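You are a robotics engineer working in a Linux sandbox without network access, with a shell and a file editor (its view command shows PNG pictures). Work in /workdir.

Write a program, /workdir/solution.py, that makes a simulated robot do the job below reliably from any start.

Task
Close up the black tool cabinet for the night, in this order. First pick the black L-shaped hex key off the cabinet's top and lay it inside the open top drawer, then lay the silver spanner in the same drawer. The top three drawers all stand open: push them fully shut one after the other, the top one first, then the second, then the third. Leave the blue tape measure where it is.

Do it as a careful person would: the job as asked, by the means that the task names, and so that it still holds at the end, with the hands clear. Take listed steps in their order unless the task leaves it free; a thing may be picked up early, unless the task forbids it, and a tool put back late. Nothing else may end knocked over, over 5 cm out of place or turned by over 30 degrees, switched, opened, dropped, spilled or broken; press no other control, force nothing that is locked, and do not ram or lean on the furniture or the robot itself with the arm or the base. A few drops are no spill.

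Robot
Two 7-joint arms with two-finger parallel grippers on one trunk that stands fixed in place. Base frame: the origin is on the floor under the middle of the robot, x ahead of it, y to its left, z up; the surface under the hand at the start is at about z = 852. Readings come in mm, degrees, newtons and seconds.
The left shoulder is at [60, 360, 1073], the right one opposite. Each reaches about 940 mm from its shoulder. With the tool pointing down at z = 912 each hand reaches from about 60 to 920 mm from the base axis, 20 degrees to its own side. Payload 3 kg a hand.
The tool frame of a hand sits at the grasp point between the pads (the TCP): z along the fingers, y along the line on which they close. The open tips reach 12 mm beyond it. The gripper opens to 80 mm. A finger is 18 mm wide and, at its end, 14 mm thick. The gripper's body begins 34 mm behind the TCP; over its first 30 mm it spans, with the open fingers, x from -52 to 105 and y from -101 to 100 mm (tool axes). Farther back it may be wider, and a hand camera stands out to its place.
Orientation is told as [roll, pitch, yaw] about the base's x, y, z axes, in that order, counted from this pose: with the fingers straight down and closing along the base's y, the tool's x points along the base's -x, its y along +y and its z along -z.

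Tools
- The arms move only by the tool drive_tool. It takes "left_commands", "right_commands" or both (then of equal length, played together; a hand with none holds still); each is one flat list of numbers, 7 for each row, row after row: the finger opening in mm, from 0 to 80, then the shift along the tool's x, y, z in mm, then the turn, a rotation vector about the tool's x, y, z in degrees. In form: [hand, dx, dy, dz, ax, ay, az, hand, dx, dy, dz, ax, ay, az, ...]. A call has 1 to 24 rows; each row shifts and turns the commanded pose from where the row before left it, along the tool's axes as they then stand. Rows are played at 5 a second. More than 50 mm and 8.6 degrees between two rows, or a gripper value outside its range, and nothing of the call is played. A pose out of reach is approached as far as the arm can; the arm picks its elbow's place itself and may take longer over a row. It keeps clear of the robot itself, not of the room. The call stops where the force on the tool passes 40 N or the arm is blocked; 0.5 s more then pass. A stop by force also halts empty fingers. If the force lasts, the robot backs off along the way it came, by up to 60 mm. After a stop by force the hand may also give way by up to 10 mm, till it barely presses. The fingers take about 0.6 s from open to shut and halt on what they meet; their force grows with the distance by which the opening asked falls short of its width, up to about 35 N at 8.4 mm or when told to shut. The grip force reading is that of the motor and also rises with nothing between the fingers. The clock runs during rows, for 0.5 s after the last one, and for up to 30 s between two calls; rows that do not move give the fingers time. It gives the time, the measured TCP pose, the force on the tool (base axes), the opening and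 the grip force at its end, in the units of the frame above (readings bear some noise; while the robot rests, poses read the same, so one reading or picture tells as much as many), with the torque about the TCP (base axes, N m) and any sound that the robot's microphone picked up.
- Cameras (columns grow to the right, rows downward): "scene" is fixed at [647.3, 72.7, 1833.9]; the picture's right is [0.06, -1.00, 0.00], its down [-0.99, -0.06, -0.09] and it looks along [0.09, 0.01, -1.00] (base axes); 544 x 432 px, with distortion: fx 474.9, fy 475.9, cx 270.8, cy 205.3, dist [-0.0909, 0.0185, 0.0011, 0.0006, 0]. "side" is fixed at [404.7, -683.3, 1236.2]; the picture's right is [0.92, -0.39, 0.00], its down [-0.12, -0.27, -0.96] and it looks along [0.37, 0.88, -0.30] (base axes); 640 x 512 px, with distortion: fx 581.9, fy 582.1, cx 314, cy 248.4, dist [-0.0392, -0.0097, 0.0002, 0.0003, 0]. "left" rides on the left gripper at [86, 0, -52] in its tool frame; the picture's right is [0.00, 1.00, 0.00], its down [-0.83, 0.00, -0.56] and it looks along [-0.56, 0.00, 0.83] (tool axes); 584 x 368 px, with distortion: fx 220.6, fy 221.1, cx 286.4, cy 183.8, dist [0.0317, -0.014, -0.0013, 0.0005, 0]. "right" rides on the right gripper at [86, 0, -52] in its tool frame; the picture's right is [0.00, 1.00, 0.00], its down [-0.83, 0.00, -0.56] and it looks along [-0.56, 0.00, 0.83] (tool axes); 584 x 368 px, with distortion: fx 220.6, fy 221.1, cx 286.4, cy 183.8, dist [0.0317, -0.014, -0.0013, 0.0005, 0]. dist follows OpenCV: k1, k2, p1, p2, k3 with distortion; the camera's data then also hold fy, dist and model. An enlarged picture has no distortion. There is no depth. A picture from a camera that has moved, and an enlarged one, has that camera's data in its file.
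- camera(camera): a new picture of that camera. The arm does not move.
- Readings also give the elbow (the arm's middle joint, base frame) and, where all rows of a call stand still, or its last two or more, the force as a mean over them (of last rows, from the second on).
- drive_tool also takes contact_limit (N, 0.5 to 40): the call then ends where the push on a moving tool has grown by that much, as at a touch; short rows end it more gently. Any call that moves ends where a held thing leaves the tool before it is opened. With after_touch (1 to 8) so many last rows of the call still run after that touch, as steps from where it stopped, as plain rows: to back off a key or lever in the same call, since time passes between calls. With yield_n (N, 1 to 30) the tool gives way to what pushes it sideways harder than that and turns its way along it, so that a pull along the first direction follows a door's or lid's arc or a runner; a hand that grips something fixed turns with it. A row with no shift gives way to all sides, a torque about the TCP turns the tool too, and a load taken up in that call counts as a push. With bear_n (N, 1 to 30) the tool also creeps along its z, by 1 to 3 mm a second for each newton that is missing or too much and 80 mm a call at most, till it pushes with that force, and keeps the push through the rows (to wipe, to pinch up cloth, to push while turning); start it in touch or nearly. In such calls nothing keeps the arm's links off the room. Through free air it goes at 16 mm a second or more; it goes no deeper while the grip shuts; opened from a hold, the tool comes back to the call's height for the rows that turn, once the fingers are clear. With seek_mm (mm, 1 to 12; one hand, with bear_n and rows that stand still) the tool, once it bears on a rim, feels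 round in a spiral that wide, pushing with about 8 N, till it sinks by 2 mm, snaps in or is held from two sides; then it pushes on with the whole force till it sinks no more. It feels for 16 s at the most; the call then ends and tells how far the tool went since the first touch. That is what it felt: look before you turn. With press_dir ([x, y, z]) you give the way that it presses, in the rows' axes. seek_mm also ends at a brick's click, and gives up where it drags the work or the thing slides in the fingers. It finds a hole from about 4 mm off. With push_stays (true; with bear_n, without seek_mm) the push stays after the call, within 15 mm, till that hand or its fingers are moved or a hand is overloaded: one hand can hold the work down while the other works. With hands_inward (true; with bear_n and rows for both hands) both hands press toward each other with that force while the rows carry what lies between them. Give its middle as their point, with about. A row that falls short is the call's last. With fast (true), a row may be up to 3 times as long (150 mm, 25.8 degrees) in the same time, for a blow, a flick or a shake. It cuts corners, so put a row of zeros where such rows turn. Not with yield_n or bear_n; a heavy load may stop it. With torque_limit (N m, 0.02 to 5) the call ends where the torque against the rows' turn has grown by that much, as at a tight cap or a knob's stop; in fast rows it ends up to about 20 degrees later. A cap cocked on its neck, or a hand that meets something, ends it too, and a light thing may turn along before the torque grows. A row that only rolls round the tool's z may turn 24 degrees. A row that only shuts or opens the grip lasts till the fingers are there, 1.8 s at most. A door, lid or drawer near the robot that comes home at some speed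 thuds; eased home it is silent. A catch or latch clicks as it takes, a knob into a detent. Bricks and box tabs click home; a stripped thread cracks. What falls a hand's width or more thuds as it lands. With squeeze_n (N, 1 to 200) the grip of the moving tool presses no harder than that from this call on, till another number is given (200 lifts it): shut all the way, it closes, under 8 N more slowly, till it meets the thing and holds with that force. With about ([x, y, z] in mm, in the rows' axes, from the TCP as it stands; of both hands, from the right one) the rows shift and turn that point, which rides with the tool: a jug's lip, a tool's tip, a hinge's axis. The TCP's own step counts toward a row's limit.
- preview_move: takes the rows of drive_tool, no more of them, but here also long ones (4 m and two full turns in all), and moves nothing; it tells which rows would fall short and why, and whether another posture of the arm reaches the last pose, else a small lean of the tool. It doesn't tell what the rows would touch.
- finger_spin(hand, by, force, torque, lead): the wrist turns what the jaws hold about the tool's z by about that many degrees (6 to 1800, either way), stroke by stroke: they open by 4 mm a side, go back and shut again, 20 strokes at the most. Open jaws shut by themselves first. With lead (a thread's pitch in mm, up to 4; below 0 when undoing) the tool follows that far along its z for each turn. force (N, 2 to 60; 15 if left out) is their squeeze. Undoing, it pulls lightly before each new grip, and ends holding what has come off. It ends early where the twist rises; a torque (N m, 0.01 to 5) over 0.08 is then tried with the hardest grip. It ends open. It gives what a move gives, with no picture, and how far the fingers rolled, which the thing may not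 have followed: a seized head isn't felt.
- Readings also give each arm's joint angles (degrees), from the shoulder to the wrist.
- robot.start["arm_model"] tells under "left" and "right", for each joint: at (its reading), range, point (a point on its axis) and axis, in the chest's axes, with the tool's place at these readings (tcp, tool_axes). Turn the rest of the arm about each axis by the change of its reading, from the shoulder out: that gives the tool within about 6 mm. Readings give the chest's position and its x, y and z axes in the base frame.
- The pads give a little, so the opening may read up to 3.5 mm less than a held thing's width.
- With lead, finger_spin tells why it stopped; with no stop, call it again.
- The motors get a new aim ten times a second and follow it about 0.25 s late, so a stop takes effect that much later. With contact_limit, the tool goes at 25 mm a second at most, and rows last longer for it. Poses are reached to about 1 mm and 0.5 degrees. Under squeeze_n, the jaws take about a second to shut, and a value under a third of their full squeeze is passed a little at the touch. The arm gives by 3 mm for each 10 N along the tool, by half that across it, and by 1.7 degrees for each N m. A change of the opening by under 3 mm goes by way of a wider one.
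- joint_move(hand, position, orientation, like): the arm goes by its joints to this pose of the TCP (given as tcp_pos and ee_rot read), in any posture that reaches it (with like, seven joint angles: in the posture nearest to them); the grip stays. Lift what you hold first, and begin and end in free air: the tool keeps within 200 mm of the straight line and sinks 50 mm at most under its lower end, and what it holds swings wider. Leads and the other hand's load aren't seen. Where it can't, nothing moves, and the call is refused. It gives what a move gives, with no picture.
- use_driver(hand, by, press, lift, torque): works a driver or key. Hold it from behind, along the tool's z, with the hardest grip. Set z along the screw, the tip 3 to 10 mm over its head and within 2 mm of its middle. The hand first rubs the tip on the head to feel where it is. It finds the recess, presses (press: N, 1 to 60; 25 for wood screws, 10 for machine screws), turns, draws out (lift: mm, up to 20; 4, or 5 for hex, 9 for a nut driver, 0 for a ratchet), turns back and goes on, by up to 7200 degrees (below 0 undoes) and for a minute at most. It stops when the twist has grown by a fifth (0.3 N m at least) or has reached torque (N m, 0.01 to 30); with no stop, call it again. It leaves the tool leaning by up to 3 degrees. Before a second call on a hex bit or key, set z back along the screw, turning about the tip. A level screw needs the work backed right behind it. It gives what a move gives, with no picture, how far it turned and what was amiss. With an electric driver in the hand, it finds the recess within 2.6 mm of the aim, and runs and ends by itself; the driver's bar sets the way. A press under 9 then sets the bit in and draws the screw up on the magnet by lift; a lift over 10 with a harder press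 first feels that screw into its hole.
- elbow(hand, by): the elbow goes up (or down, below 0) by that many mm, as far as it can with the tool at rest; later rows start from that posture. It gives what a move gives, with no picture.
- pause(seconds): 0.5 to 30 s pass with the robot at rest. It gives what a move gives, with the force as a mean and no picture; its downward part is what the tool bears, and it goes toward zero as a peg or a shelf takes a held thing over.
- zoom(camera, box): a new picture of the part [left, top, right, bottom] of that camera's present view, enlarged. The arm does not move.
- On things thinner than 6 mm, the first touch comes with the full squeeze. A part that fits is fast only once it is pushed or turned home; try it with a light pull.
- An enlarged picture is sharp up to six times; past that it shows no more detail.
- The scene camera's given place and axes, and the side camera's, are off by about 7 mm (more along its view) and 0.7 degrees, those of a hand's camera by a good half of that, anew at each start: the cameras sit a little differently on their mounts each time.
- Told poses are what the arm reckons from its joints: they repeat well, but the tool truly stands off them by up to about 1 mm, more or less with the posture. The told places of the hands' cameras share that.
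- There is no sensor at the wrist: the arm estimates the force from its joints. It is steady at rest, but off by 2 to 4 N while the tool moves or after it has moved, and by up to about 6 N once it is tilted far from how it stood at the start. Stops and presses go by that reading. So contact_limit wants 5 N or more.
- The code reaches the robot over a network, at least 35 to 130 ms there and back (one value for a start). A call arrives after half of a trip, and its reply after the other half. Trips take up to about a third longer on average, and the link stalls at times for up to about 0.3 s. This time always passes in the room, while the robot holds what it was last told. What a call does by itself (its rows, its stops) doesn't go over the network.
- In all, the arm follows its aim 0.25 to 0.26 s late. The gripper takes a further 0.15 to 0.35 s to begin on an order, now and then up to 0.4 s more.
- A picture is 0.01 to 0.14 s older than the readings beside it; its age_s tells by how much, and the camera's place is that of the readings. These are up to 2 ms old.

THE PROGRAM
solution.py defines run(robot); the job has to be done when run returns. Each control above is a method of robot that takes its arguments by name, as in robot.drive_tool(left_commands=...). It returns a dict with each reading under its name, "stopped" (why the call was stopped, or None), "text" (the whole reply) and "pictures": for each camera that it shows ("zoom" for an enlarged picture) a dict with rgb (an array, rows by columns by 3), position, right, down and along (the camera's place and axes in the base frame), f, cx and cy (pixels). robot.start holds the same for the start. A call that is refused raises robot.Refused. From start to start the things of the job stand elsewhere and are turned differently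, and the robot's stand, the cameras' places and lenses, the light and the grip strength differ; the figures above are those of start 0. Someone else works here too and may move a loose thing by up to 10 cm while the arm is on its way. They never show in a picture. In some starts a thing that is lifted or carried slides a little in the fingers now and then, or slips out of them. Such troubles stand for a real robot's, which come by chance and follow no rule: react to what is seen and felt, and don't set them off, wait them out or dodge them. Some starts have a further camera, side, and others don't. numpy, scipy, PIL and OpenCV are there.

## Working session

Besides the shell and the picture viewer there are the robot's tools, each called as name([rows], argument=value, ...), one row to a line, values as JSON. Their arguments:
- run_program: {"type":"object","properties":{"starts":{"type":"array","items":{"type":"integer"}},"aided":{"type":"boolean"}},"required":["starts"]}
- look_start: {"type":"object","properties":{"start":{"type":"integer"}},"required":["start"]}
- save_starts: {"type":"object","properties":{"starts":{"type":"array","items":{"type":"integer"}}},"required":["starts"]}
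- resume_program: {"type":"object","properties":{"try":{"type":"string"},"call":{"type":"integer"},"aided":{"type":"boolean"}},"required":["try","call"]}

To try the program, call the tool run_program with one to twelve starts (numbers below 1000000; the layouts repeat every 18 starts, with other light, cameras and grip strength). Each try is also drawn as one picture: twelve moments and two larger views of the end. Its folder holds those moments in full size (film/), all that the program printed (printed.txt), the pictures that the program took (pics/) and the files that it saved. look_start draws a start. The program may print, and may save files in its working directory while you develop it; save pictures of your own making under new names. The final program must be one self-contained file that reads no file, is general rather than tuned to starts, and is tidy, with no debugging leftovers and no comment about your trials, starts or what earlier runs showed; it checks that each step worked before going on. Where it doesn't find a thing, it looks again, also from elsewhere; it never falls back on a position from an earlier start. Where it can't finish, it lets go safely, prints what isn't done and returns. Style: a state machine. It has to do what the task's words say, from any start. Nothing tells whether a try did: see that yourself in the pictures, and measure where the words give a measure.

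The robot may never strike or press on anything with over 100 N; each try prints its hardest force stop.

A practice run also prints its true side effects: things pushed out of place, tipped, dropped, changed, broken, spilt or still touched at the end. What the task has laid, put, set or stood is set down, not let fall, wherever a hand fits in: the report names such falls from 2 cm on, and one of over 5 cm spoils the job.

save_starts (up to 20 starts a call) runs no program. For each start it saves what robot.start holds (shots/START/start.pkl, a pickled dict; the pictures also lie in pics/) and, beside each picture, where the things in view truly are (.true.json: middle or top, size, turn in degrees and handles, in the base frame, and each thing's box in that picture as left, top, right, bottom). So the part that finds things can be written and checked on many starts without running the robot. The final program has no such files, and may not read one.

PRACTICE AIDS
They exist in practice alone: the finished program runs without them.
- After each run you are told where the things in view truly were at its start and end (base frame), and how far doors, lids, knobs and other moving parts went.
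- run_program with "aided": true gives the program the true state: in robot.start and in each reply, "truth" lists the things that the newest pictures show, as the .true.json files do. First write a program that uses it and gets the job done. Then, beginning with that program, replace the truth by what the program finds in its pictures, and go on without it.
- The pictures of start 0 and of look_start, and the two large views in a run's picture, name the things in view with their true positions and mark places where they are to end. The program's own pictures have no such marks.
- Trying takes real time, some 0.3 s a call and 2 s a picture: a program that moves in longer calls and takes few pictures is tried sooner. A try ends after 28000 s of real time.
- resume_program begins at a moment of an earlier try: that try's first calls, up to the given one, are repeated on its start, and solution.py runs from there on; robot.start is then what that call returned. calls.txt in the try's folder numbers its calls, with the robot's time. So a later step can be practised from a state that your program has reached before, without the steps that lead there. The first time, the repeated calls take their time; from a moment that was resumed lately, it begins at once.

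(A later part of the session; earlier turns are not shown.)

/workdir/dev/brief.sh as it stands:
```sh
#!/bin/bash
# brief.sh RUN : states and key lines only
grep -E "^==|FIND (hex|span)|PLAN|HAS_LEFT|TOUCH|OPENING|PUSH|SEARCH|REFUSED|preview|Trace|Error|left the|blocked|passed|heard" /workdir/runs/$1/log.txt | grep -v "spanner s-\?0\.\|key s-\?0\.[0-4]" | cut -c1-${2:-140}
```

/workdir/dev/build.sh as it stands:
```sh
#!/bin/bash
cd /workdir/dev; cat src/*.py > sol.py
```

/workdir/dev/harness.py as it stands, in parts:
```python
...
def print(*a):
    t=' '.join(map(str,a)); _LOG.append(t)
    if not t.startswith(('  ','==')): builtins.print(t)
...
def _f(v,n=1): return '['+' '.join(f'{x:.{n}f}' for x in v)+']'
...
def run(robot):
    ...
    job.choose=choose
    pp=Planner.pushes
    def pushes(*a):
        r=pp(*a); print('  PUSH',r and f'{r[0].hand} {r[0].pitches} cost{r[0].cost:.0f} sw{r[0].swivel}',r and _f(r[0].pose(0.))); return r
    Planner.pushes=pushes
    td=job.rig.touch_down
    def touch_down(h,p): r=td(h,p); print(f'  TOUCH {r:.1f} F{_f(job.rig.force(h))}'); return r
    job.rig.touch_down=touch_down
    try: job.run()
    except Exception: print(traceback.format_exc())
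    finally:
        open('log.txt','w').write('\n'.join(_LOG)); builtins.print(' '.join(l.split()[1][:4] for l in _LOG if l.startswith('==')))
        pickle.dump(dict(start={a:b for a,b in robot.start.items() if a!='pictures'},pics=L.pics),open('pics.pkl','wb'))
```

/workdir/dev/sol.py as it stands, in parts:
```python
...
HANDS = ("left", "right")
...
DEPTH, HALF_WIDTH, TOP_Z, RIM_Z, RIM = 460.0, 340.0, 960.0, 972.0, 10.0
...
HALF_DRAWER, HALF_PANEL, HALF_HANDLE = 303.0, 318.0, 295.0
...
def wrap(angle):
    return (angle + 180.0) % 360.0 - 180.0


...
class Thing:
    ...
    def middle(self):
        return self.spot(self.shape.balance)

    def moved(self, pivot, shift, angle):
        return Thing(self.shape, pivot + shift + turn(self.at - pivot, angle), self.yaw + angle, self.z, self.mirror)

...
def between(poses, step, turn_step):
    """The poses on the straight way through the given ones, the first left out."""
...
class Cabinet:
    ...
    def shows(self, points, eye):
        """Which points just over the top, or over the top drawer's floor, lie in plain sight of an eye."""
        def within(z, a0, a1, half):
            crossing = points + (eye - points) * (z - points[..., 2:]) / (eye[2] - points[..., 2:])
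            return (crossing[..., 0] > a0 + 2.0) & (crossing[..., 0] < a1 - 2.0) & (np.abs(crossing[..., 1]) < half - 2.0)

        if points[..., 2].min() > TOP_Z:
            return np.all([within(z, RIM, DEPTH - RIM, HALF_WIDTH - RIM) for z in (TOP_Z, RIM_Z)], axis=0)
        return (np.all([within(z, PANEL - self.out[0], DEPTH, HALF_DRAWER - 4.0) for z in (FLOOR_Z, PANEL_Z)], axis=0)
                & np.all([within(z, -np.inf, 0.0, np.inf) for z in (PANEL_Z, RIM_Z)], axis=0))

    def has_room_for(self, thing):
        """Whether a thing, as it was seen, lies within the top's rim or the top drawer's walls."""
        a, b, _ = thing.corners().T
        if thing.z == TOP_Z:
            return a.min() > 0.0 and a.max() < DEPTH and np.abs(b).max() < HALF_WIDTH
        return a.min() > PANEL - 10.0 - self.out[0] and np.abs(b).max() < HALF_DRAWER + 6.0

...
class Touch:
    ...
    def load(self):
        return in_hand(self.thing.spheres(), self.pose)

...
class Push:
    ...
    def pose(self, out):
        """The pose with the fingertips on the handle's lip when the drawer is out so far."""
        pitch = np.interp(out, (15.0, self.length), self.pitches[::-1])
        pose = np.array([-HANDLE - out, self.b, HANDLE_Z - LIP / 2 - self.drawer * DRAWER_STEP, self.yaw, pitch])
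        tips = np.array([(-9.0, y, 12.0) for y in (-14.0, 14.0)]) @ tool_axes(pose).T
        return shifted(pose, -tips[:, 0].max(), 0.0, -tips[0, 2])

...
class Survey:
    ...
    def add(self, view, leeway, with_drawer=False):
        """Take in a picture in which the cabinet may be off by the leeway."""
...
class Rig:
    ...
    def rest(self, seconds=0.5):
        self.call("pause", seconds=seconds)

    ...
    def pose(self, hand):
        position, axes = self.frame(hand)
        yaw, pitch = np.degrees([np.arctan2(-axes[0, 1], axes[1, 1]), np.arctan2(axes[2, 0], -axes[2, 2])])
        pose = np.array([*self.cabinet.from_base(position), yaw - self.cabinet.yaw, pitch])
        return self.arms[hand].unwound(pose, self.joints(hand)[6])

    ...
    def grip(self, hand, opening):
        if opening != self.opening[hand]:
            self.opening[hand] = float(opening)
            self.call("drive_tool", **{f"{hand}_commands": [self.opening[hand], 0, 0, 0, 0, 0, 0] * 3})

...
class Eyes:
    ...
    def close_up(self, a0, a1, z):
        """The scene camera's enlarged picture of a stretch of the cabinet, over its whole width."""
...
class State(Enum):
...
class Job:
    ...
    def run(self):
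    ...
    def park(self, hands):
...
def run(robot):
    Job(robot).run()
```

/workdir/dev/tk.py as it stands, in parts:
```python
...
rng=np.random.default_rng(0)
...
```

```bash
cd /workdir/dev && ./brief.sh 009_start17 220; grep -n -B6 -A4 "passed" ../runs/009_start17/log.txt | cut -c1-260
```

```text
== LOCATE t0 call0
  SEARCH 5.0
  SEARCH 5.0
  OPENING 0 226.0
== SURVEY t12 call9
== SEEK t22 call15
  FIND spanner s4.6 [228 -124] 349 z960 err[-1.1 3.5] -0.1
  FIND hex key s3.3 [136 72] 69 z960 err[2.8 3.0] 0.0
== APPROACH t29 call21
  PLAN pick right [152 113 972 69 0] sw-15.0 open35.0 cost12 -> [-74 80 864 18 0] n3 1.1s
== AIM t42 call27
  FIND hex key s4.5 [139 70] 69 z960 err[1.9 -0.6] 0.4
  PLAN pick right [154 111 972 69 0] sw-15.0 open35.0 cost12 -> [-75 80 864 18 0] n3 0.8s
  HAS_LEFT False hex key s4.5 [139 70] 69 z960 err[1.9 -0.6] 0.4
== PINCH t50 call33
  TOUCH 0.0 F[0.8 0.4 1.0]
== CARRY t59 call39
== LAY t65 call43
  #44 t68 r 14 p[-74.8 80.9 947.2 18.0 0.0] F[0 0 1] g0.0 q[29 15 -17 119 6 46 36]  stopped in row 13 (right hand): the held thing left the tool ['heard: thud']
  TOUCH 83.7 F[0.3 -0.0 1.2]
== RECOVER t70 call45
  FIND hex key s5.2 [-109 60] 17 z852 err[1.6 1.1] 0.3
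== APPROACH t75 call50
  PLAN pick right [-76 70 864 17 0] sw-15.0 open35.0 cost13 -> [-80 40 864 24 0] n3 0.8s
== AIM t79 call52
  FIND hex key s5.3 [-109 59] 17 z852 err[1.4 0.7] 0.4
  PLAN pick right [-76 69 864 17 0] sw-15.0 open35.0 cost13 -> [-80 40 864 24 0] n3 0.4s
  HAS_LEFT False hex key s5.3 [-109 59] 17 z852 err[1.4 0.7] 0.4
== PINCH t85 call58
  TOUCH 0.3 F[1.1 0.6 1.3]
== CARRY t94 call64
== LAY t98 call67
  TOUCH 1.2 F[1.6 0.2 1.0]
== CONFIRM t111 call75
  FIND hex key s5.3 [-112 26] 24 z852 err[2.5 1.3] 0.1
== APPROACH t111 call76
  PLAN SLIDE right [228 -124 981 34 0] sw0.0 open0.0 cost2 -> [228 -175 981 34 0] n1 1.6s
== AIM t121 call81
  FIND spanner s4.7 [229 -124] 349 z960 err[0.1 0.3] -0.2
  PLAN SLIDE right [229 -124 981 34 0] sw0.0 open0.0 cost2 -> [228 -175 981 34 0] n1 1.2s
== SLIDE t129 call86
  TOUCH -2.9 F[0.7 -0.7 1.2]
== AIM t146 call95
  FIND spanner s4.5 [226 -171] 344 z960 err[-0.7 0.8] -0.3
== APPROACH t146 call96
  PLAN pick right [238 -175 972 -16 0] sw-30.0 open39.0 cost24 -> [-86 160 864 -30 0] n3 0.6s
== AIM t151 call99
  FIND spanner s3.8 [226 -172] 344 z960 err[0.1 0.6] 0.3
  PLAN pick right [239 -175 972 -16 0] sw-30.0 open39.0 cost24 -> [-86 160 864 -30 0] n3 0.8s
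  HAS_LEFT False spanner s3.8 [226 -172] 344 z960 err[0.1 0.6] 0.3
== PINCH t158 call105
  TOUCH 0.0 F[-0.4 0.6 1.8]
== CARRY t167 call111
  #113 t171 r J p[157.0 -91.2 1003.7 -19.5 -0.1] F[1 0 0] g0.0 q[-14 18 0 105 -0 57 51] dq[-0 -0 0 0 -0 0 0] stopped (right hand): the held thing left the tool 
== RECOVER t171 call113
  FIND spanner s4.2 [189 -133] 342 z960 err[0.9 1.6] 0.5
== APPROACH t178 call118
  PLAN pick right [214 -141 972 -18 0] sw-30.0 open39.0 cost32 -> [-79 160 864 -24 0] n3 2.5s
== AIM t184 call120
  FIND spanner s3.5 [189 -134] 342 z960 err[0.9 0.8] 0.6
  PLAN pick right [214 -142 972 -18 0] sw-30.0 open39.0 cost31 -> [-79 160 864 -24 0] n3 0.6s
  HAS_LEFT False spanner s3.5 [189 -134] 342 z960 err[0.9 0.8] 0.6
== PINCH t191 call126
  TOUCH 0.2 F[0.6 -0.8 2.0]
== CARRY t201 call132
== LAY t211 call138
  TOUCH 1.2 F[1.2 0.5 1.4]
== CONFIRM t230 call147
  FIND spanner s2.5 [-106 172] 336 z852 err[-3.6 -0.1] -1.0
  FIND hex key s3.4 [-115 35] 21 z852 err[4.0 6.6] -3.1
== SHUT t230 call148
  PUSH left (-25.0, -35.0) cost16 sw0.0 [-46.8 0.0 916.7 0.0 -35.0]
  #167 t271 l 22 p[-48.0 -0.5 917.3 0.0 -35.1] F[-0 -1 -1] g0.0 q[54 53 -4 74 -4 19 12]  stopped in row 20 (left hand): CONTACT ['heard: click']
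== SHUT t275 call170
  OPENING 1 101.12831080376898
  PUSH left (-35.0, -45.0) cost12 sw0.0 [-47.3 0.0 820.6 0.0 -45.0]
  #177 t288 l 22 p[-49.2 0.1 820.6 0.1 -44.9] F[1 -3 -2] g0.0 q[59 65 -10 73 1 -2 12]  stopped in row 16 (left hand): the force on the tool passed its limit at 40 N  ['heard: click']
== SHUT t292 call180
  OPENING 2 101.12425713205039
  PUSH left (-25.0, -45.0) cost16 sw0.0 [-47.3 0.0 727.1 0.0 -45.0]
  #187 t306 l 22 p[-48.7 -0.0 727.8 -0.0 -45.2] F[-0 -3 -1] g0.0 q[58 80 -11 59 -1 -3 16]  stopped in row 19 (left hand): CONTACT ['heard: click']
== INSPECT t310 call190
  OPENING 0 0.0
  OPENING 1 0.0
  OPENING 2 0.0
213-  #171 pic17 camera scene
214-  OPENING 1 101.12831080376898
215-  PUSH left (-35.0, -45.0) cost12 sw0.0 [-47.3 0.0 820.6 0.0 -45.0]
216-  #172 t277 l J p[-177.6 -0.1 916.4 0.0 -35.2] F[1 -2 -1] g0.0 q[61 32 -10 112 -7 2 17] dq[-0 0 0 -0 -2 -0 1]  
217-  #173 t278 l J p[-177.1 -0.3 824.0 0.1 -35.1] F[1 -2 -1] g0.0 q[62 44 -10 108 1 -7 11] dq[0 0 -0 -0 -1 -0 1]  
218-  #176 t284 l 9 p[-68.5 0.2 819.9 -0.0 -44.4] F[0 -3 -1] g0.0 q[60 62 -10 80 1 -5 12]   
219:  #177 t288 l 22 p[-49.2 0.1 820.6 0.1 -44.9] F[1 -3 -2] g0.0 q[59 65 -10 73 1 -2 12]  stopped in row 16 (left hand): the force on the tool passed its limit at 40 N  ['heard: click']
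220-  #179 t291 l 6 p[-118.2 0.4 821.3 0.0 -45.0] F[1 -2 -2] g0.0 q[62 54 -12 95 2 -13 12]   
221-== SHUT t292 call180
222-  #181 pic18 camera scene
223-  OPENING 2 101.12425713205039
```

View /workdir/runs/009_start17/film.png

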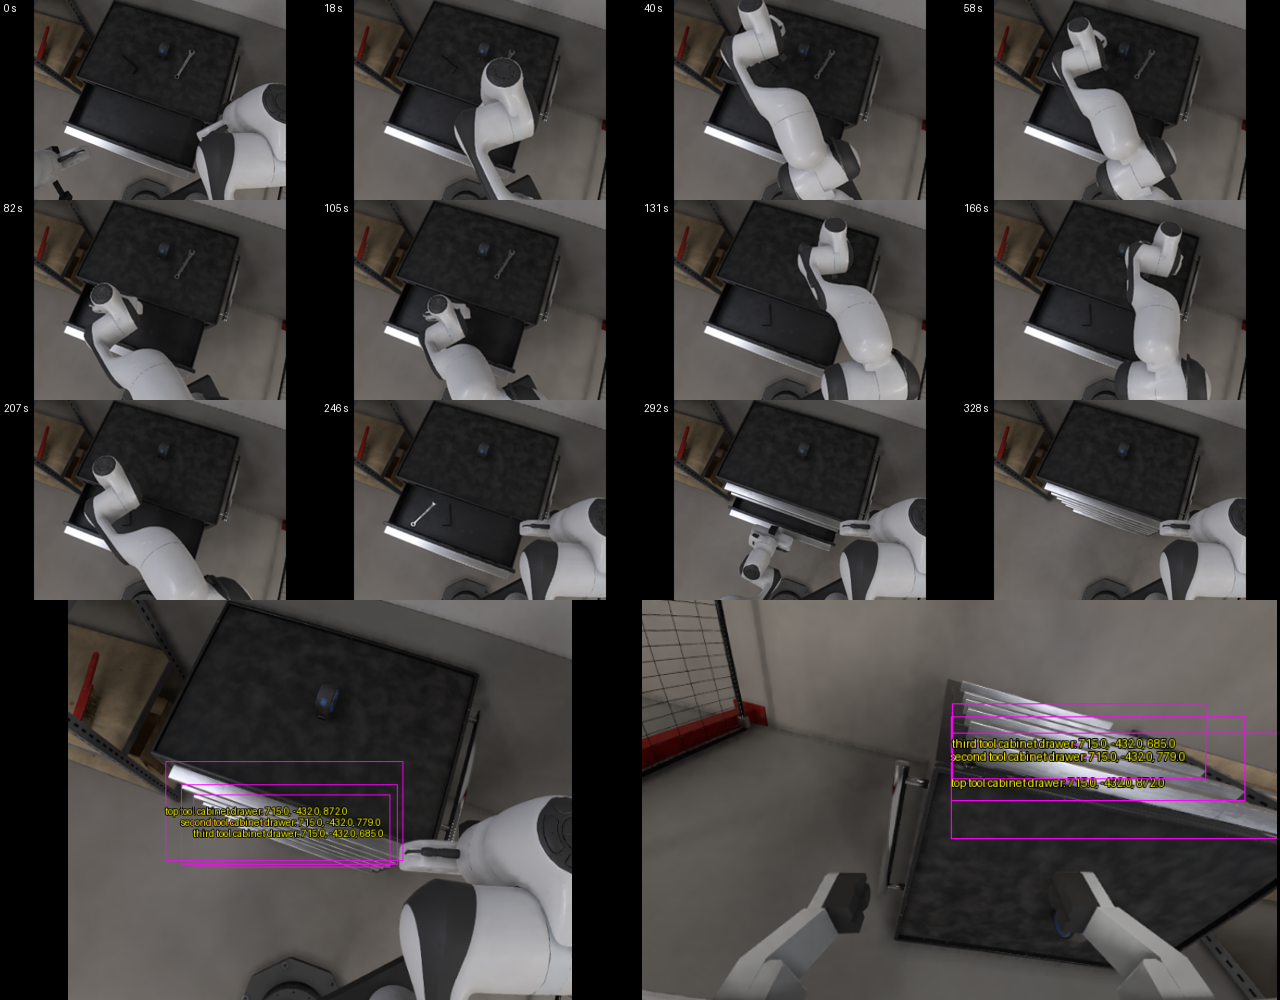

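```bash
cd /workdir/dev && python3 - <<'E'
p='src/10_geom.py'; s=open(p).read()
s=s.replace('''        """Which points just over the top, or over the top drawer's floor, lie in plain sight of an eye."""''','''        """Which points just over the top, or over the top drawer's floor, an eye sees against a plain ground."""''')
s=s.replace('''            return np.all([within(z, RIM, DEPTH - RIM, HALF_WIDTH - RIM) for z in (TOP_Z, RIM_Z)], axis=0)
''','''            return np.any([within(TOP_Z, *area) & within(RIM_Z, *area)
                           for area in ((RIM, DEPTH - RIM, HALF_WIDTH - RIM), (-100.0, 0.0, HALF_DRAWER - 20.0))], axis=0)
''')
s=s.replace('''        """Whether a thing, as it was seen, lies within the top's rim or the top drawer's walls."""''','''        """Whether a thing can lie as it was seen: on the top, perhaps across its front rim, or in the top drawer."""''')
s=s.replace("return a.min() > 0.0 and a.max() < DEPTH and","return thing.middle[0] > 0.0 and a.max() < DEPTH and")
open(p,'w').write(s)
p='harness.py'; s=open(p).read()
s=s.replace("    try: job.run()\n","""    rng=np.random.default_rng(int(sum(robot.start['left_tcp_pos'])*10)+_SEED); done=set()
    if 'rim' in _INJECT:
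        gl=job.glide
        def glide(hand,way,swivel):
            if L.tag=='CARRY' and job.touch.thing.shape not in done and job.touch.thing.z==TOP_Z:
                t=job.touch; done.add(t.thing.shape); a=rng.uniform(*_RANGE)
                for p in between([job.rig.pose(hand),*way],3.,3.):
                    th=t.thing.moved(t.pose[:2],p[:2]-t.pose[:2],p[3]-t.pose[3])
                    if th.middle[0]<a: break
                gl(hand,[p],swivel); job.rig.rest(); print(f'  DROP at {_f(th.middle)} yaw {wrap(th.yaw):.0f}'); job.rig.grip(hand,t.width+14); job.rig.rest(); job.rig.grip(hand,0.); job.rig.rest(); return 'slipped'
            return gl(hand,way,swivel)
        job.glide=glide
    if 'noshut' in _INJECT:
        def shut(): print('== STOP'); job.park(HANDS); job.eyes.close_up(-220.,DEPTH,TOP_Z); return State.END
        job.shut=shut
    try: job.run()
""")
open(p,'w').write(s)
E
cat > mkdev.sh <<'E'
#!/bin/bash
# mkdev.sh [inject words] [seed] [range]
cd /workdir/dev; ./build.sh; (cat sol.py; echo; echo "_INJECT='$1'; _SEED=${2:-0}; _RANGE=(${3:-5,50})"; cat harness.py) > ../solution.py; python3 -c "import ast;ast.parse(open('/workdir/solution.py').read())"
E
sed -i 's/|heard"/|heard|DROP|SHIFT"/' brief.sh
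./mkdev.sh "rim noshut" 0 "-25,50"; cat tk.py
```

```text
from cases import *
rng=np.random.default_rng(0)
for lab,kind,e,v0,c,T in cases(sys.argv[1:]):
  for t in aimed(e,c,T):
    shape=t.shape
    if shape is TAPE: continue
    S=STENCILS[shape]; v=v0.without(c,[x for x in T.values() if x.shape is not shape and x.shape is not KEY])
    if kind=='above':
        if e['now'][e['cam']+'_finger_gap']<5: continue
        est=Thing(shape,*e['things'][shape.name]); ch=Chart(t.middle,125.,1.); L,K=S.layers(v,c,ch,t.z)
        neg=[S.contrasts(ch,L,K,t.moved(t.middle,turn((rng.uniform(12,60),0),rng.uniform(0,360)),rng.normal()*10)) for _ in range(200)]
        neg=[np.mean(x) for x in neg if x]
        print(lab,shape.name,kind,'truth',np.round(S.contrasts(ch,L,K,t),1),'est',np.round(S.contrasts(ch,L,K,est),1),'neg',np.round(np.percentile(neg,[50,80,90,97]),1)); continue
    mid,reach=(t.middle,200.) if kind!='scene' else ((230,0),340.)
    r=S.find(v,c,t.z,mid,reach)
    big=Thing(Shape('x',tuple((x0-6,x1+6,y0-6,y1+6) for x0,x1,y0,y1 in shape.parts),9.),t.at,t.yaw,t.z)
    f=[S.find(v.without(c,[big]),c,z,mid,reach) for z in (TOP_Z,FLOOR_Z)]
    print(lab,shape.name,kind,'|',terr(r,T),'| absent',[x and round(float(x.score),1) for x in f])
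```

run_program(starts=[12,14,15,0,1,2], aided=true)

```text
start 12: the program ran to its end; ended at 204 s after 145 calls; force stops 0; side effects: spanner was dropped, not set down; spanner was let fall 11 cm into its place; picture: runs/010_start12/film.png
truly, at the start (base frame, mm): large hex key middle [801.0, 18.0, 965.0], turned 43.0 degrees; top tool cabinet drawer inside top [681.0, -100.0, 852.0], turned -90.0 degrees; spanner middle [824.0, -287.0, 964.0], turned 78.0 degrees; top tool cabinet drawer middle [591.0, -100.0, 872.0], slid to 220.0 (shut 0.0, open 375.0); second tool cabinet drawer middle [711.0, -100.0, 779.0], slid to 100.0 (shut 0.0, open 375.0); third tool cabinet drawer middle [711.0, -100.0, 685.0], slid to 100.0 (shut 0.0, open 375.0)
truly, at the end (base frame, mm): large hex key middle [591.0, -112.0, 857.0], turned -10.0 degrees; top tool cabinet drawer inside top [681.0, -100.0, 852.0], turned -90.0 degrees; spanner middle [587.0, -189.0, 856.0], turned 62.0 degrees; top tool cabinet drawer middle [591.0, -100.0, 872.0], slid to 220.0 (shut 0.0, open 375.0); second tool cabinet drawer middle [711.0, -100.0, 779.0], slid to 100.0 (shut 0.0, open 375.0); third tool cabinet drawer middle [711.0, -100.0, 685.0], slid to 100.0 (shut 0.0, open 375.0)
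truly, parts that move: top tool cabinet drawer slides from 0 (shut) to 375 (open) mm: 220 at the start, 220 to 220 on the way, 220 at the end; second tool cabinet drawer slides from 0 (shut) to 375 (open) mm: 100 at the start, 100 to 100 on the way, 100 at the end; third tool cabinet drawer slides from 0 (shut) to 375 (open) mm: 100 at the start, 100 to 100 on the way, 100 at the end
Not done: the spanner slipped into the drawer, where the hand can't take it up to lay it; the top drawer isn't shut; the second drawer isn't shut; the third drawer isn't shut.
LOCA SURV SEEK APPR AIM AIM APPR AIM APPR AIM PINC CARR RECO APPR AIM PINC CARR LAY CONF APPR AIM PINC CARR RECO APPR STOP

start 14: the program ran to its end; ended at 272 s after 191 calls; force stops 0; side effects: hex key was dropped, not set down; large hex key was let fall 6 cm into its place; picture: runs/010_start14/film.png
truly, at the start (base frame, mm): large hex key middle [845.0, 263.0, 965.0], turned 40.0 degrees; top tool cabinet drawer inside top [681.0, 0.0, 852.0], turned -90.0 degrees; spanner middle [889.0, -81.0, 964.0], turned 9.0 degrees; top tool cabinet drawer middle [591.0, 0.0, 872.0], slid to 220.0 (shut 0.0, open 375.0); second tool cabinet drawer middle [711.0, 0.0, 779.0], slid to 100.0 (shut 0.0, open 375.0); third tool cabinet drawer middle [711.0, 0.0, 685.0], slid to 100.0 (shut 0.0, open 375.0); tape measure middle [930.0, 150.0, 993.0], turned 180.0 degrees
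truly, at the end (base frame, mm): large hex key middle [608.0, 110.0, 857.0], turned -108.0 degrees; top tool cabinet drawer inside top [681.0, 0.0, 852.0], turned -90.0 degrees; spanner middle [586.0, -40.0, 856.0], turned 37.0 degrees; top tool cabinet drawer middle [591.0, 0.0, 872.0], slid to 220.0 (shut 0.0, open 375.0); second tool cabinet drawer middle [711.0, 0.0, 779.0], slid to 100.0 (shut 0.0, open 375.0); third tool cabinet drawer middle [711.0, 0.0, 685.0], slid to 100.0 (shut 0.0, open 375.0)
truly, parts that move: top tool cabinet drawer slides from 0 (shut) to 375 (open) mm: 220 at the start, 220 to 220 on the way, 220 at the end; second tool cabinet drawer slides from 0 (shut) to 375 (open) mm: 100 at the start, 100 to 100 on the way, 100 at the end; third tool cabinet drawer slides from 0 (shut) to 375 (open) mm: 100 at the start, 100 to 100 on the way, 100 at the end; fourth tool cabinet drawer slides from 0 (shut) to 375 (open) mm: 0 at the start, 0 to 0 on the way, 0 at the end
Not done: the top drawer isn't shut; the second drawer isn't shut; the third drawer isn't shut.
LOCA SURV SEEK APPR AIM AIM APPR AIM PINC CARR RECO SEEK APPR AIM AIM PINC CARR LAY CONF APPR AIM PINC CARR RECO APPR AIM PINC CARR LAY CONF STOP

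start 15: the program ran to its end; ended at 190 s after 138 calls; force stops 0; side effects: spanner was dropped, not set down; hex key was dropped, not set down; large hex key was let fall 8 cm into its place; spanner was let fall 13 cm into its place; picture: runs/010_start15/film.png
truly, at the start (base frame, mm): large hex key middle [792.0, 3.0, 965.0], turned 45.0 degrees; top tool cabinet drawer inside top [731.0, -150.0, 852.0], turned -90.0 degrees; spanner middle [807.0, -385.0, 964.0], turned -96.0 degrees; top tool cabinet drawer middle [641.0, -150.0, 872.0], slid to 220.0 (shut 0.0, open 375.0); second tool cabinet drawer middle [761.0, -150.0, 779.0], slid to 100.0 (shut 0.0, open 375.0); third tool cabinet drawer middle [761.0, -150.0, 685.0], slid to 100.0 (shut 0.0, open 375.0)
truly, at the end (base frame, mm): large hex key middle [604.0, -48.0, 857.0], turned -162.0 degrees; top tool cabinet drawer inside top [731.0, -150.0, 852.0], turned -90.0 degrees; spanner middle [663.0, -313.0, 856.0], turned -87.0 degrees; top tool cabinet drawer middle [641.0, -150.0, 872.0], slid to 220.0 (shut 0.0, open 375.0); second tool cabinet drawer middle [761.0, -150.0, 779.0], slid to 100.0 (shut 0.0, open 375.0); third tool cabinet drawer middle [761.0, -150.0, 685.0], slid to 100.0 (shut 0.0, open 375.0)
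truly, parts that move: top tool cabinet drawer slides from 0 (shut) to 375 (open) mm: 220 at the start, 220 to 220 on the way, 220 at the end; second tool cabinet drawer slides from 0 (shut) to 375 (open) mm: 100 at the start, 100 to 100 on the way, 100 at the end; third tool cabinet drawer slides from 0 (shut) to 375 (open) mm: 100 at the start, 100 to 100 on the way, 100 at the end; fourth tool cabinet drawer slides from 0 (shut) to 375 (open) mm: 0 at the start, 0 to 0 on the way, 0 at the end
Not done: the spanner slipped into the drawer, where the hand can't take it up to lay it; the top drawer isn't shut; the second drawer isn't shut; the third drawer isn't shut.
LOCA SURV SEEK APPR AIM PINC CARR RECO SEEK APPR AIM PINC CARR LAY CONF APPR AIM PINC CARR RECO APPR STOP

start 0: the program ran to its end; ended at 311 s after 218 calls; force stops 0; side effects: hex key was dropped, not set down; large hex key was let fall 10 cm into its place; picture: runs/010_start0/film.png
truly, at the start (base frame, mm): large hex key middle [691.0, 276.0, 965.0], turned -129.0 degrees; top tool cabinet drawer inside top [764.0, 57.0, 852.0], turned -45.0 degrees; spanner middle [897.0, 154.0, 964.0], turned 87.0 degrees; top tool cabinet drawer middle [701.0, -6.0, 872.0], slid to 220.0 (shut 0.0, open 375.0); second tool cabinet drawer middle [786.0, 79.0, 779.0], slid to 100.0 (shut 0.0, open 375.0); third tool cabinet drawer middle [786.0, 79.0, 685.0], slid to 100.0 (shut 0.0, open 375.0); tape measure middle [803.0, 371.0, 993.0], turned -135.0 degrees
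truly, at the end (base frame, mm): large hex key middle [570.0, 204.0, 857.0], turned 20.0 degrees; top tool cabinet drawer inside top [764.0, 57.0, 852.0], turned -45.0 degrees; spanner middle [724.0, 93.0, 972.0], turned 87.0 degrees; top tool cabinet drawer middle [701.0, -6.0, 872.0], slid to 220.0 (shut 0.0, open 375.0); second tool cabinet drawer middle [786.0, 79.0, 779.0], slid to 100.0 (shut 0.0, open 375.0); third tool cabinet drawer middle [786.0, 79.0, 685.0], slid to 100.0 (shut 0.0, open 375.0); lid middle [286.0, 753.0, 1186.0], turned -45.0 degrees; hand cleaner tub middle [286.0, 753.0, 1142.0], turned -45.0 degrees
truly, parts that move: top tool cabinet drawer slides from 0 (shut) to 375 (open) mm: 220 at the start, 220 to 220 on the way, 220 at the end; second tool cabinet drawer slides from 0 (shut) to 375 (open) mm: 100 at the start, 100 to 100 on the way, 100 at the end; third tool cabinet drawer slides from 0 (shut) to 375 (open) mm: 100 at the start, 100 to 100 on the way, 100 at the end; fourth tool cabinet drawer slides from 0 (shut) to 375 (open) mm: 0 at the start, 0 to 0 on the way, 0 at the end
Not done: the hex key slipped into the drawer, where the hand can't take it up to lay it; the spanner isn't laid in the drawer; the top drawer isn't shut; the second drawer isn't shut; the third drawer isn't shut.
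LOCA SURV SEEK APPR AIM PINC CARR RECO APPR APPR AIM SLID AIM APPR AIM PINC CARR RECO SEEK APPR AIM SEEK APPR AIM SEEK APPR AIM SEEK APPR AIM SEEK APPR AIM SEEK APPR AIM PINC AIM SEEK APPR AIM SEEK APPR AIM GIVE

start 1: the program ran to its end; ended at 236 s after 157 calls; force stops 0; side effects: spanner was dropped, not set down; spanner was let fall 13 cm into its place; picture: runs/010_start1/film.png
truly, at the start (base frame, mm): large hex key middle [855.0, 169.0, 965.0], turned -53.0 degrees; top tool cabinet drawer inside top [731.0, 50.0, 852.0], turned -90.0 degrees; spanner middle [812.0, -130.0, 964.0], turned 68.0 degrees; top tool cabinet drawer middle [641.0, 50.0, 872.0], slid to 220.0 (shut 0.0, open 375.0); second tool cabinet drawer middle [761.0, 50.0, 779.0], slid to 100.0 (shut 0.0, open 375.0); third tool cabinet drawer middle [761.0, 50.0, 685.0], slid to 100.0 (shut 0.0, open 375.0)
truly, at the end (base frame, mm): large hex key middle [643.0, 195.0, 857.0], turned -14.0 degrees; top tool cabinet drawer inside top [731.0, 50.0, 852.0], turned -90.0 degrees; spanner middle [692.0, -90.0, 856.0], turned 84.0 degrees; top tool cabinet drawer middle [641.0, 50.0, 872.0], slid to 220.0 (shut 0.0, open 375.0); second tool cabinet drawer middle [761.0, 50.0, 779.0], slid to 100.0 (shut 0.0, open 375.0); third tool cabinet drawer middle [761.0, 50.0, 685.0], slid to 100.0 (shut 0.0, open 375.0)
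truly, parts that move: top tool cabinet drawer slides from 0 (shut) to 375 (open) mm: 220 at the start, 220 to 220 on the way, 220 at the end; second tool cabinet drawer slides from 0 (shut) to 375 (open) mm: 100 at the start, 100 to 100 on the way, 100 at the end; third tool cabinet drawer slides from 0 (shut) to 375 (open) mm: 100 at the start, 100 to 100 on the way, 100 at the end; fourth tool cabinet drawer slides from 0 (shut) to 375 (open) mm: 0 at the start, 0 to 0 on the way, 0 at the end
Not done: the spanner slipped into the drawer, where the hand can't take it up to lay it; the top drawer isn't shut; the second drawer isn't shut; the third drawer isn't shut.
LOCA SURV SEEK APPR AIM AIM APPR AIM PINC CARR RECO SEEK SEEK APPR AIM PINC CARR LAY CONF APPR AIM PINC CARR RECO APPR STOP

start 2: the program ran to its end; ended at 231 s after 152 calls; force stops 0; side effects: spanner was dropped, not set down; spanner was let fall 8 cm into its place; picture: runs/010_start2/film.png
truly, at the start (base frame, mm): large hex key middle [743.0, 147.0, 965.0], turned -59.0 degrees; top tool cabinet drawer inside top [681.0, -100.0, 852.0], turned -90.0 degrees; spanner middle [916.0, -33.0, 964.0], turned 9.0 degrees; top tool cabinet drawer middle [591.0, -100.0, 872.0], slid to 220.0 (shut 0.0, open 375.0)
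truly, at the end (base frame, mm): large hex key middle [582.0, 87.0, 857.0], turned -13.0 degrees; top tool cabinet drawer inside top [681.0, -100.0, 852.0], turned -90.0 degrees; spanner middle [640.0, -49.0, 856.0], turned 72.0 degrees; top tool cabinet drawer middle [591.0, -100.0, 872.0], slid to 220.0 (shut 0.0, open 375.0); second tool cabinet drawer middle [711.0, -100.0, 779.0], slid to 100.0 (shut 0.0, open 375.0); third tool cabinet drawer middle [711.0, -100.0, 685.0], slid to 100.0 (shut 0.0, open 375.0)
truly, parts that move: top tool cabinet drawer slides from 0 (shut) to 375 (open) mm: 220 at the start, 220 to 220 on the way, 220 at the end; second tool cabinet drawer slides from 0 (shut) to 375 (open) mm: 100 at the start, 100 to 100 on the way, 100 at the end; third tool cabinet drawer slides from 0 (shut) to 375 (open) mm: 100 at the start, 100 to 100 on the way, 100 at the end
Not done: the spanner slipped into the drawer, where the hand can't take it up to lay it; the top drawer isn't shut; the second drawer isn't shut; the third drawer isn't shut.
LOCA SURV SEEK APPR AIM PINC CARR RECO APPR AIM PINC CARR LAY CONF APPR AIM SLID AIM APPR AIM PINC CARR RECO APPR STOP
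```

```bash
cd /workdir/dev && for s in 12 14 15 0 1 2; do echo "######## $s"; ./brief.sh 010_start$s 150 | awk '/DROP/{p=1} /== CONFIRM/{p=0} p' | head -42; done
```

```text
######## 12
  DROP at [25.9 5.6] yaw 28
== RECOVER t108 call77
  FIND spanner s3.2 [144 -186] 79 z960 err[-1.2 0.6] 0.9
  FIND hex key s1.7 [-25 3] 10 z960 err[-0.5 7.8] -2.9
== APPROACH t115 call82
  PLAN pick right [42 15 972 10 0] sw0.0 open35.0 cost12 -> [-71 0 864 12 0] n3 0.9s
== AIM t119 call84
  FIND spanner s1.2 [151 -126] 266 z960 err[55.3 5.9] -171.8
  FIND hex key s1.4 [72 21] 193 z960 err[24.4 5.5] -179.8
  PLAN pick right [39 13 972 13 0] sw0.0 open35.0 cost4 -> [-71 0 864 12 0] n3 0.4s
  HAS_LEFT False hex key s1.4 [72 21] 193 z960 err[24.4 5.5] -179.8
== PINCH t126 call90
  TOUCH 0.0 F[-0.2 0.8 -1.0]
== CARRY t135 call96
== LAY t139 call99
  TOUCH 8.8 F[-0.6 0.5 -1.0]
  DROP at [-19.9 -166.4] yaw 54
== RECOVER t190 call134
  FIND spanner s4.8 [-92 -88] 62 z852 err[0.2 0.4] 0.0
  FIND hex key s2.4 [-134 10] 353 z852 err[1.3 20.8] 2.4
== APPROACH t196 call139
  PLAN None
== STOP
######## 14
  DROP at [16.4 207.8] yaw 31
  #60 t88 l 3 p[16.7 201.1 1004.3 -148.9 0.0] F[2 -0 1] g23.1 q[15 22 -1 98 0 60 -135]   ['heard: thud']
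== RECOVER t91 call63
  FIND hex key s0.7 [-188 290] -1 z852 err[-164.7 -56.8] 73.2
== SEEK t98 call68
  FIND spanner s4.6 [212 -82] 10 z960 err[2.1 -0.9] 0.8
  FIND hex key s4.3 [-34 183] 287 z852 err[1.6 23.0] 1.0
== APPROACH t110 call77
  PLAN pick right [-59 175 865 17 -10] sw0.0 open35.0 cost28 -> [-63 160 865 -18 -10] n3 0.6s
== AIM t124 call85
  FIND hex key s3.1 [-32 185] 287 z852 err[-0.1 25.2] 0.8
  PLAN pick right [-57 178 865 17 -10] sw0.0 open35.0 cost31 -> [-63 160 865 -18 -10] n3 0.2s
  HAS_LEFT True hex key s3.1 [-32 185] 287 z852 err[-0.1 25.2] 0.8
== AIM t135 call94
  FIND hex key s3.4 [-32 185] 287 z852 err[-0.0 25.3] 0.8
  PLAN pick right [-57 178 865 17 -10] sw0.0 open35.0 cost31 -> [-63 160 865 -18 -10] n3 0.2s
== PINCH t142 call99
  TOUCH 0.9 F[-1.5 0.3 1.6]
== CARRY t150 call105
== LAY t154 call108
  TOUCH 2.3 F[0.6 0.1 1.1]
  DROP at [48.1 -60.0] yaw 4
== RECOVER t208 call146
  FIND spanner s2.4 [46 -61] 185 z960 err[-2.7 -2.1] 178.9
== APPROACH t216 call151
  PLAN pick right [46 -61 972 5 0] sw0.0 open39.0 cost15 -> [-91 -40 864 36 0] n3 0.4s
== AIM t226 call158
  FIND spanner s3.3 [47 -60] 366 z960 err[2.2 -0.4] 0.4
  PLAN pick right [47 -60 972 6 0] sw0.0 open39.0 cost15 -> [-91 -40 864 36 0] n3 0.3s
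  HAS_LEFT False spanner s3.3 [47 -60] 366 z960 err[2.2 -0.4] 0.4
== PINCH t232 call164
  TOUCH 1.0 F[-1.2 -1.3 2.2]
== CARRY t240 call170
== LAY t245 call174
  TOUCH 0.8 F[-0.9 -0.9 0.7]
######## 15
  DROP at [9.5 132.2] yaw 39
== RECOVER t68 call50
== SEEK t76 call55
  FIND spanner s4.1 [77 -236] 264 z960 err[1.3 -0.4] -0.0
  FIND hex key s4.8 [-82 144] 201 z852 err[-1.1 1.4] -0.1
== APPROACH t86 call64
  PLAN pick left [-123 129 864 -159 0] sw0.0 open35.0 cost12 -> [-125 120 864 -162 0] n3 1.1s
== AIM t99 call71
  FIND hex key s4.3 [-82 144] 201 z852 err[-1.0 1.6] -0.1
  PLAN pick left [-123 128 864 -159 0] sw0.0 open35.0 cost12 -> [-125 120 864 -162 0] n3 0.2s
  HAS_LEFT False hex key s4.3 [-82 144] 201 z852 err[-1.0 1.6] -0.1
== PINCH t106 call77
  TOUCH 0.3 F[-0.6 0.1 1.7]
== CARRY t114 call83
== LAY t118 call86
  TOUCH 1.5 F[0.9 -0.0 1.3]
  DROP at [-13.6 -216.9] yaw -117
== RECOVER t176 call127
  FIND spanner s4.8 [-67 -159] 273 z852 err[-2.9 -0.1] 0.0
== APPROACH t183 call132
  PLAN None
== STOP
######## 0
  DROP at [1.1 179.0] yaw -171
  #39 t56 l 3 p[3.3 185.4 1003.5 9.4 0.0] F[0 -1 -1] g23.0 q[61 18 -48 112 16 57 60]   ['heard: thud']
== RECOVER t60 call42
  FIND hex key s1.7 [-72 273] 338 z852 err[0.6 20.7] 2.9
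== APPROACH t68 call47
  PLAN None
== APPROACH t68 call47
  PLAN SLIDE left [163 -25 984 -198 40] sw0.0 open0.0 cost37 -> [128 69 984 -198 40] n1 1.3s
== AIM t85 call57
  FIND spanner s4.6 [164 -26] 42 z960 err[-0.9 0.0] -0.5
  PLAN SLIDE left [163 -26 984 -198 40] sw0.0 open0.0 cost38 -> [128 69 984 -198 40] n1 1.4s
== SLIDE t92 call62
  TOUCH -2.6 F[-0.1 1.3 3.2]
== AIM t110 call71
  FIND spanner s4.7 [129 64] 46 z960 err[-0.9 0.0] -0.0
== APPROACH t110 call72
  PLAN pick left [129 64 972 -134 0] sw30.0 open39.0 cost22 -> [-102 40 864 -138 0] n3 1.3s
== AIM t118 call76
  FIND spanner s3.4 [128 63] 46 z960 err[-2.3 -0.1] 0.1
  PLAN pick left [128 63 972 -134 0] sw30.0 open39.0 cost22 -> [-102 40 864 -138 0] n3 0.4s
  HAS_LEFT False spanner s3.4 [128 63] 46 z960 err[-2.3 -0.1] 0.1
== PINCH t124 call82
  TOUCH 0.5 F[0.1 -0.1 1.3]
== CARRY t132 call88
  DROP at [-3.0 51.1] yaw 44
== RECOVER t143 call96
  FIND spanner s1.0 [-89 -40] 45 z852 err[-127.4 -8.4] 2.1
== SEEK t150 call101
  FIND spanner s2.9 [-1 53] 43 z960 err[0.5 0.1] -0.4
== APPROACH t159 call107
  PLAN pick left [-30 27 973 -137 -5] sw15.0 open28.0 cost45 -> [-136 0 865 -162 -5] n3 0.5s
== AIM t168 call112
== SEEK t168 call113
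  FIND spanner s2.2 [8 67] 38 z960 err[17.0 3.6] -4.9
== APPROACH t178 call121
  PLAN pick left [41 93 974 -142 15] sw0.0 open33.0 cost48 -> [-86 80 866 -138 15] n3 0.6s
== AIM t184 call125
== SEEK t184 call126
  FIND spanner s2.9 [-1 53] 43 z960 err[0.4 -0.2] -0.5
== APPROACH t192 call132
  PLAN pick left [-30 27 973 -137 -5] sw15.0 open28.0 cost46 -> [-136 0 865 -162 -5] n3 0.4s
== AIM t201 call137
######## 1
  DROP at [14.8 172.6] yaw -39
== RECOVER t90 call62
== SEEK t98 call67
  FIND spanner s4.2 [81 -179] 68 z960 err[-0.5 1.8] -0.3
  FIND hex key s1.0 [12 174] 323 z960 err[31.3 -1.9] 3.2
  FIND hex key s1.0 [10 289] 180 z852 err[-104.7 48.8] -140.1
== SEEK t108 call75
  FIND hex key s2.1 [6 182] 323 z960 err[21.6 0.2] 3.1
== APPROACH t120 call82
  PLAN pick left [51 148 972 -37 0] sw0.0 open35.0 cost11 -> [-71 120 864 -12 0] n3 0.7s
== AIM t131 call87
  FIND hex key s2.2 [-7 196] 320 z960 err[3.4 0.4] 0.0
  PLAN pick left [45 152 972 -40 0] sw0.0 open29.0 cost16 -> [-71 120 864 -12 0] n3 0.4s
  HAS_LEFT False hex key s2.2 [-7 196] 320 z960 err[3.4 0.4] 0.0
== PINCH t138 call93
  TOUCH 0.3 F[0.6 0.3 1.8]
== CARRY t148 call99
== LAY t153 call103
  TOUCH 0.5 F[0.1 0.2 1.8]
  DROP at [-2.6 -168.2] yaw 55
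== RECOVER t218 call145
  FIND spanner s4.0 [-38 -138] 85 z852 err[1.4 0.6] 0.9
== APPROACH t226 call150
  PLAN None
== STOP
######## 2
  DROP at [13.9 232.6] yaw -48
== RECOVER t69 call49
  FIND spanner s1.3 [222 65] 189 z960 err[-17.4 0.6] 179.6
  FIND hex key s2.4 [8 268] 296 z960 err[2.0 2.3] 0.9
== APPROACH t76 call54
  PLAN pick left [44 196 972 -64 0] sw0.0 open24.0 cost30 -> [-70 160 864 -12 0] n3 0.9s
== AIM t80 call56
  FIND hex key s2.8 [10 267] 295 z960 err[3.2 1.5] -0.1
  PLAN pick left [44 195 972 -65 0] sw0.0 open24.0 cost30 -> [-70 160 864 -12 0] n3 0.4s
  HAS_LEFT False hex key s2.8 [10 267] 295 z960 err[3.2 1.5] -0.1
== PINCH t87 call62
  TOUCH 0.5 F[-0.1 -0.7 0.3]
== CARRY t96 call68
== LAY t102 call72
  TOUCH 1.4 F[-0.1 0.2 0.2]
  DROP at [-7.9 -10.1] yaw 32
== RECOVER t213 call140
  FIND spanner s3.9 [-40 52] 72 z852 err[1.3 0.3] 0.4
  FIND hex key s4.2 [-149 177] 347 z852 err[2.2 -2.5] 0.0
== APPROACH t220 call145
  PLAN None
== STOP
```

```bash
cd /workdir/dev && cat tplan.py moves.py; python3 - <<'E'
import pickle,glob,numpy as np,os
for d in sorted(glob.glob('/workdir/runs/0*')):
    if not os.path.exists(d+'/pics.pkl') or d.split('/')[-1]<'007': continue
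    P=pickle.load(open(d+'/pics.pkl','rb'))['pics']; 
    for n in ('large hex key','spanner','tape measure'):
        last=None
        for i,e in enumerate(P):
            if n in e['seen']:
                t=e['T'][n]; c=np.array(t['centre'])
                if last is not None and np.linalg.norm(c-last[0])>5 and c[2]>950 and last[0][2]>950:
                    print(d[-11:],n,i,P[i-1]['tag'],e['tag'],(c-last[0]).round(),round(np.linalg.norm(c-last[0])),round(t['yaw']-last[1]),'at',c.round())
                last=(c,t['yaw'])
E
```

```text
from common import *
import time, sol
from sol import *
def truth_world(T):
    p=cabpose(T); yaw=np.degrees(p[2]); cab=Cabinet(p[:2]+turn((31.,0),yaw),yaw,[220.,100.,100.])
    th={}
    for n,sh,off in (('large hex key',KEY,(50,18)),('spanner',SPANNER,(0,0)),('tape measure',TAPE,(0,0))):
        if n in T:
            y=T[n]['yaw']-yaw; th[sh.name]=Thing(sh,cab.from_base(T[n]['centre'])[:2]-turn(off,y),y)
    return cab,th
def desc(g): return f"{'pick' if g.width else 'SLIDE'} {g.hand} pose {g.pose.round().tolist()} sw {g.swivel} open {g.opening} cost {g.cost:.0f} -> {g.way[-1].round().tolist()} n{len(g.way)}"
if __name__=='__main__':
  for s in map(int,sys.argv[1:]):
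    d,T=load(s); cab,th=truth_world(T); arms={h:Arm(h,d,cab) for h in HANDS}
    for n in ('hex key','spanner'):
        t0=time.time()
        P=Planner(cab,arms,[t for k,t in th.items() if k!=n and not (n=='spanner' and k=='hex key')])
        g=P.picks(th[n]); t1=time.time()
        if not g: g=P.slides(th[n])
        print(s,n,f'{t1-t0:.1f}s {time.time()-t1:.1f}s',desc(g[0]) if g else None, arms[g[0].hand].posture(g[0].pose,g[0].swivel).round().astype(int).tolist() if g else '')
    for k in range(3):
        t0=time.time(); p=Planner(cab,arms,[]).pushes(k,'right'); cab.out[k]=0
        if not p: print('NO PUSH',k); continue
        p=p[0]; q=None; qs=[]
        for x in p.stations: q=arms[p.hand].posture(x,p.swivel,q); qs.append(q.round().astype(int).tolist())
        print('    push',k,f'{time.time()-t0:.1f}s',p.hand,p.swivel,p.b,p.yaw,p.pitches,round(p.cost),qs[0],qs[-1])
from rl import *
for name in sys.argv[1:]:
    R=Run(name); last={}
    for i,e in enumerate(R.P):
        for n in ('large hex key','spanner','tape measure'):
            if n in e['seen']:
                t=e['T'][n]; p=np.array(t['centre'])
                if n in last and np.linalg.norm(p-last[n][0])>2: print(name,n,f'pic{last[n][2]}->{i}',e['tag'],(p-last[n][0]).round(),round(wrap(t['yaw']-last[n][1])))
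                last[n]=(p,t['yaw'],i)
/007_start0 spanner 8 AIM AIM [-90.  42.   0.] 99 -9 at [807. 196. 964.]
/007_start2 spanner 9 AIM AIM [-107.  -98.    0.] 145 3 at [ 809. -131.  964.]
/007_start3 large hex key 12 AIM AIM [-71. -13.   0.] 72 1 at [847. 251. 965.]
/007_start3 spanner 22 AIM AIM [ -26. -170.    0.] 172 -14 at [ 831. -208.  964.]
/007_start3 spanner 25 AIM AIM [17. -3.  0.] 17 -9 at [ 848. -211.  964.]
/007_start3 spanner 27 AIM AIM [-17.  -2.   0.] 17 -5 at [ 831. -213.  964.]
/007_start4 spanner 9 AIM AIM [-84. -89.   0.] 122 15 at [ 792. -135.  964.]
008_start10 large hex key 4 AIM AIM [87. 14.  0.] 88 -2 at [942. 210. 965.]
008_start10 spanner 10 AIM AIM [ -84. -166.    0.] 186 2 at [ 816. -223.  964.]
008_start11 large hex key 4 AIM AIM [ 73. -13.   0.] 74 -3 at [872. 161. 965.]
008_start11 large hex key 8 AIM AIM [-101.   21.    0.] 103 3 at [771. 182. 965.]
008_start11 spanner 13 AIM AIM [-65.  22.   0.] 69 6 at [751.  38. 964.]
/008_start6 large hex key 4 AIM AIM [ 99. -14.   0.] 100 0 at [727. 446. 965.]
/008_start8 spanner 7 AIM AIM [-75.  50.   0.] 90 -1 at [819. 297. 964.]
/008_start9 spanner 7 AIM AIM [-86.  -9.   0.] 86 -2 at [ 808. -208.  964.]
009_start13 large hex key 4 AIM AIM [-136.    5.    0.] 136 0 at [817. 204. 965.]
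009_start15 large hex key 4 AIM AIM [ 30. -72.   0.] 78 -5 at [822. -69. 965.]
009_start16 spanner 7 AIM AIM [-107.  -29.    0.] 111 -2 at [ 801. -175.  964.]
009_start17 spanner 10 AIM AIM [-35. -32.   0.] 47 -5 at [ 661. -620.  964.]
009_start17 spanner 13 AIM RECOVER [ 0. 54.  0.] 54 -3 at [ 661. -566.  964.]
/010_start0 spanner 7 AIM AIM [-88.  40.   0.] 97 4 at [809. 194. 964.]
/010_start0 spanner 10 AIM RECOVER [ -85. -101.    8.] 132 -3 at [724.  93. 972.]
/010_start1 large hex key 4 AIM AIM [11. 59.  0.] 60 1 at [866. 228. 965.]
/010_start1 large hex key 8 AIM RECOVER [-96.   1.   5.] 96 12 at [770. 229. 970.]
010_start12 large hex key 4 AIM AIM [ -5. -94.   0.] 94 -12 at [796. -76. 965.]
010_start12 large hex key 9 AIM RECOVER [-92. -15. -10.] 94 -18 at [704. -91. 955.]
010_start14 large hex key 4 AIM AIM [-53. -13.   0.] 55 0 at [792. 250. 965.]
010_start14 spanner 17 AIM RECOVER [-165.   22.    5.] 167 -3 at [724. -59. 969.]
/010_start2 large hex key 5 AIM RECOVER [-18. -15.   0.] 23 -6 at [725. 132. 965.]
/010_start2 spanner 10 AIM AIM [-105.  -98.    0.] 144 5 at [ 811. -131.  964.]
```

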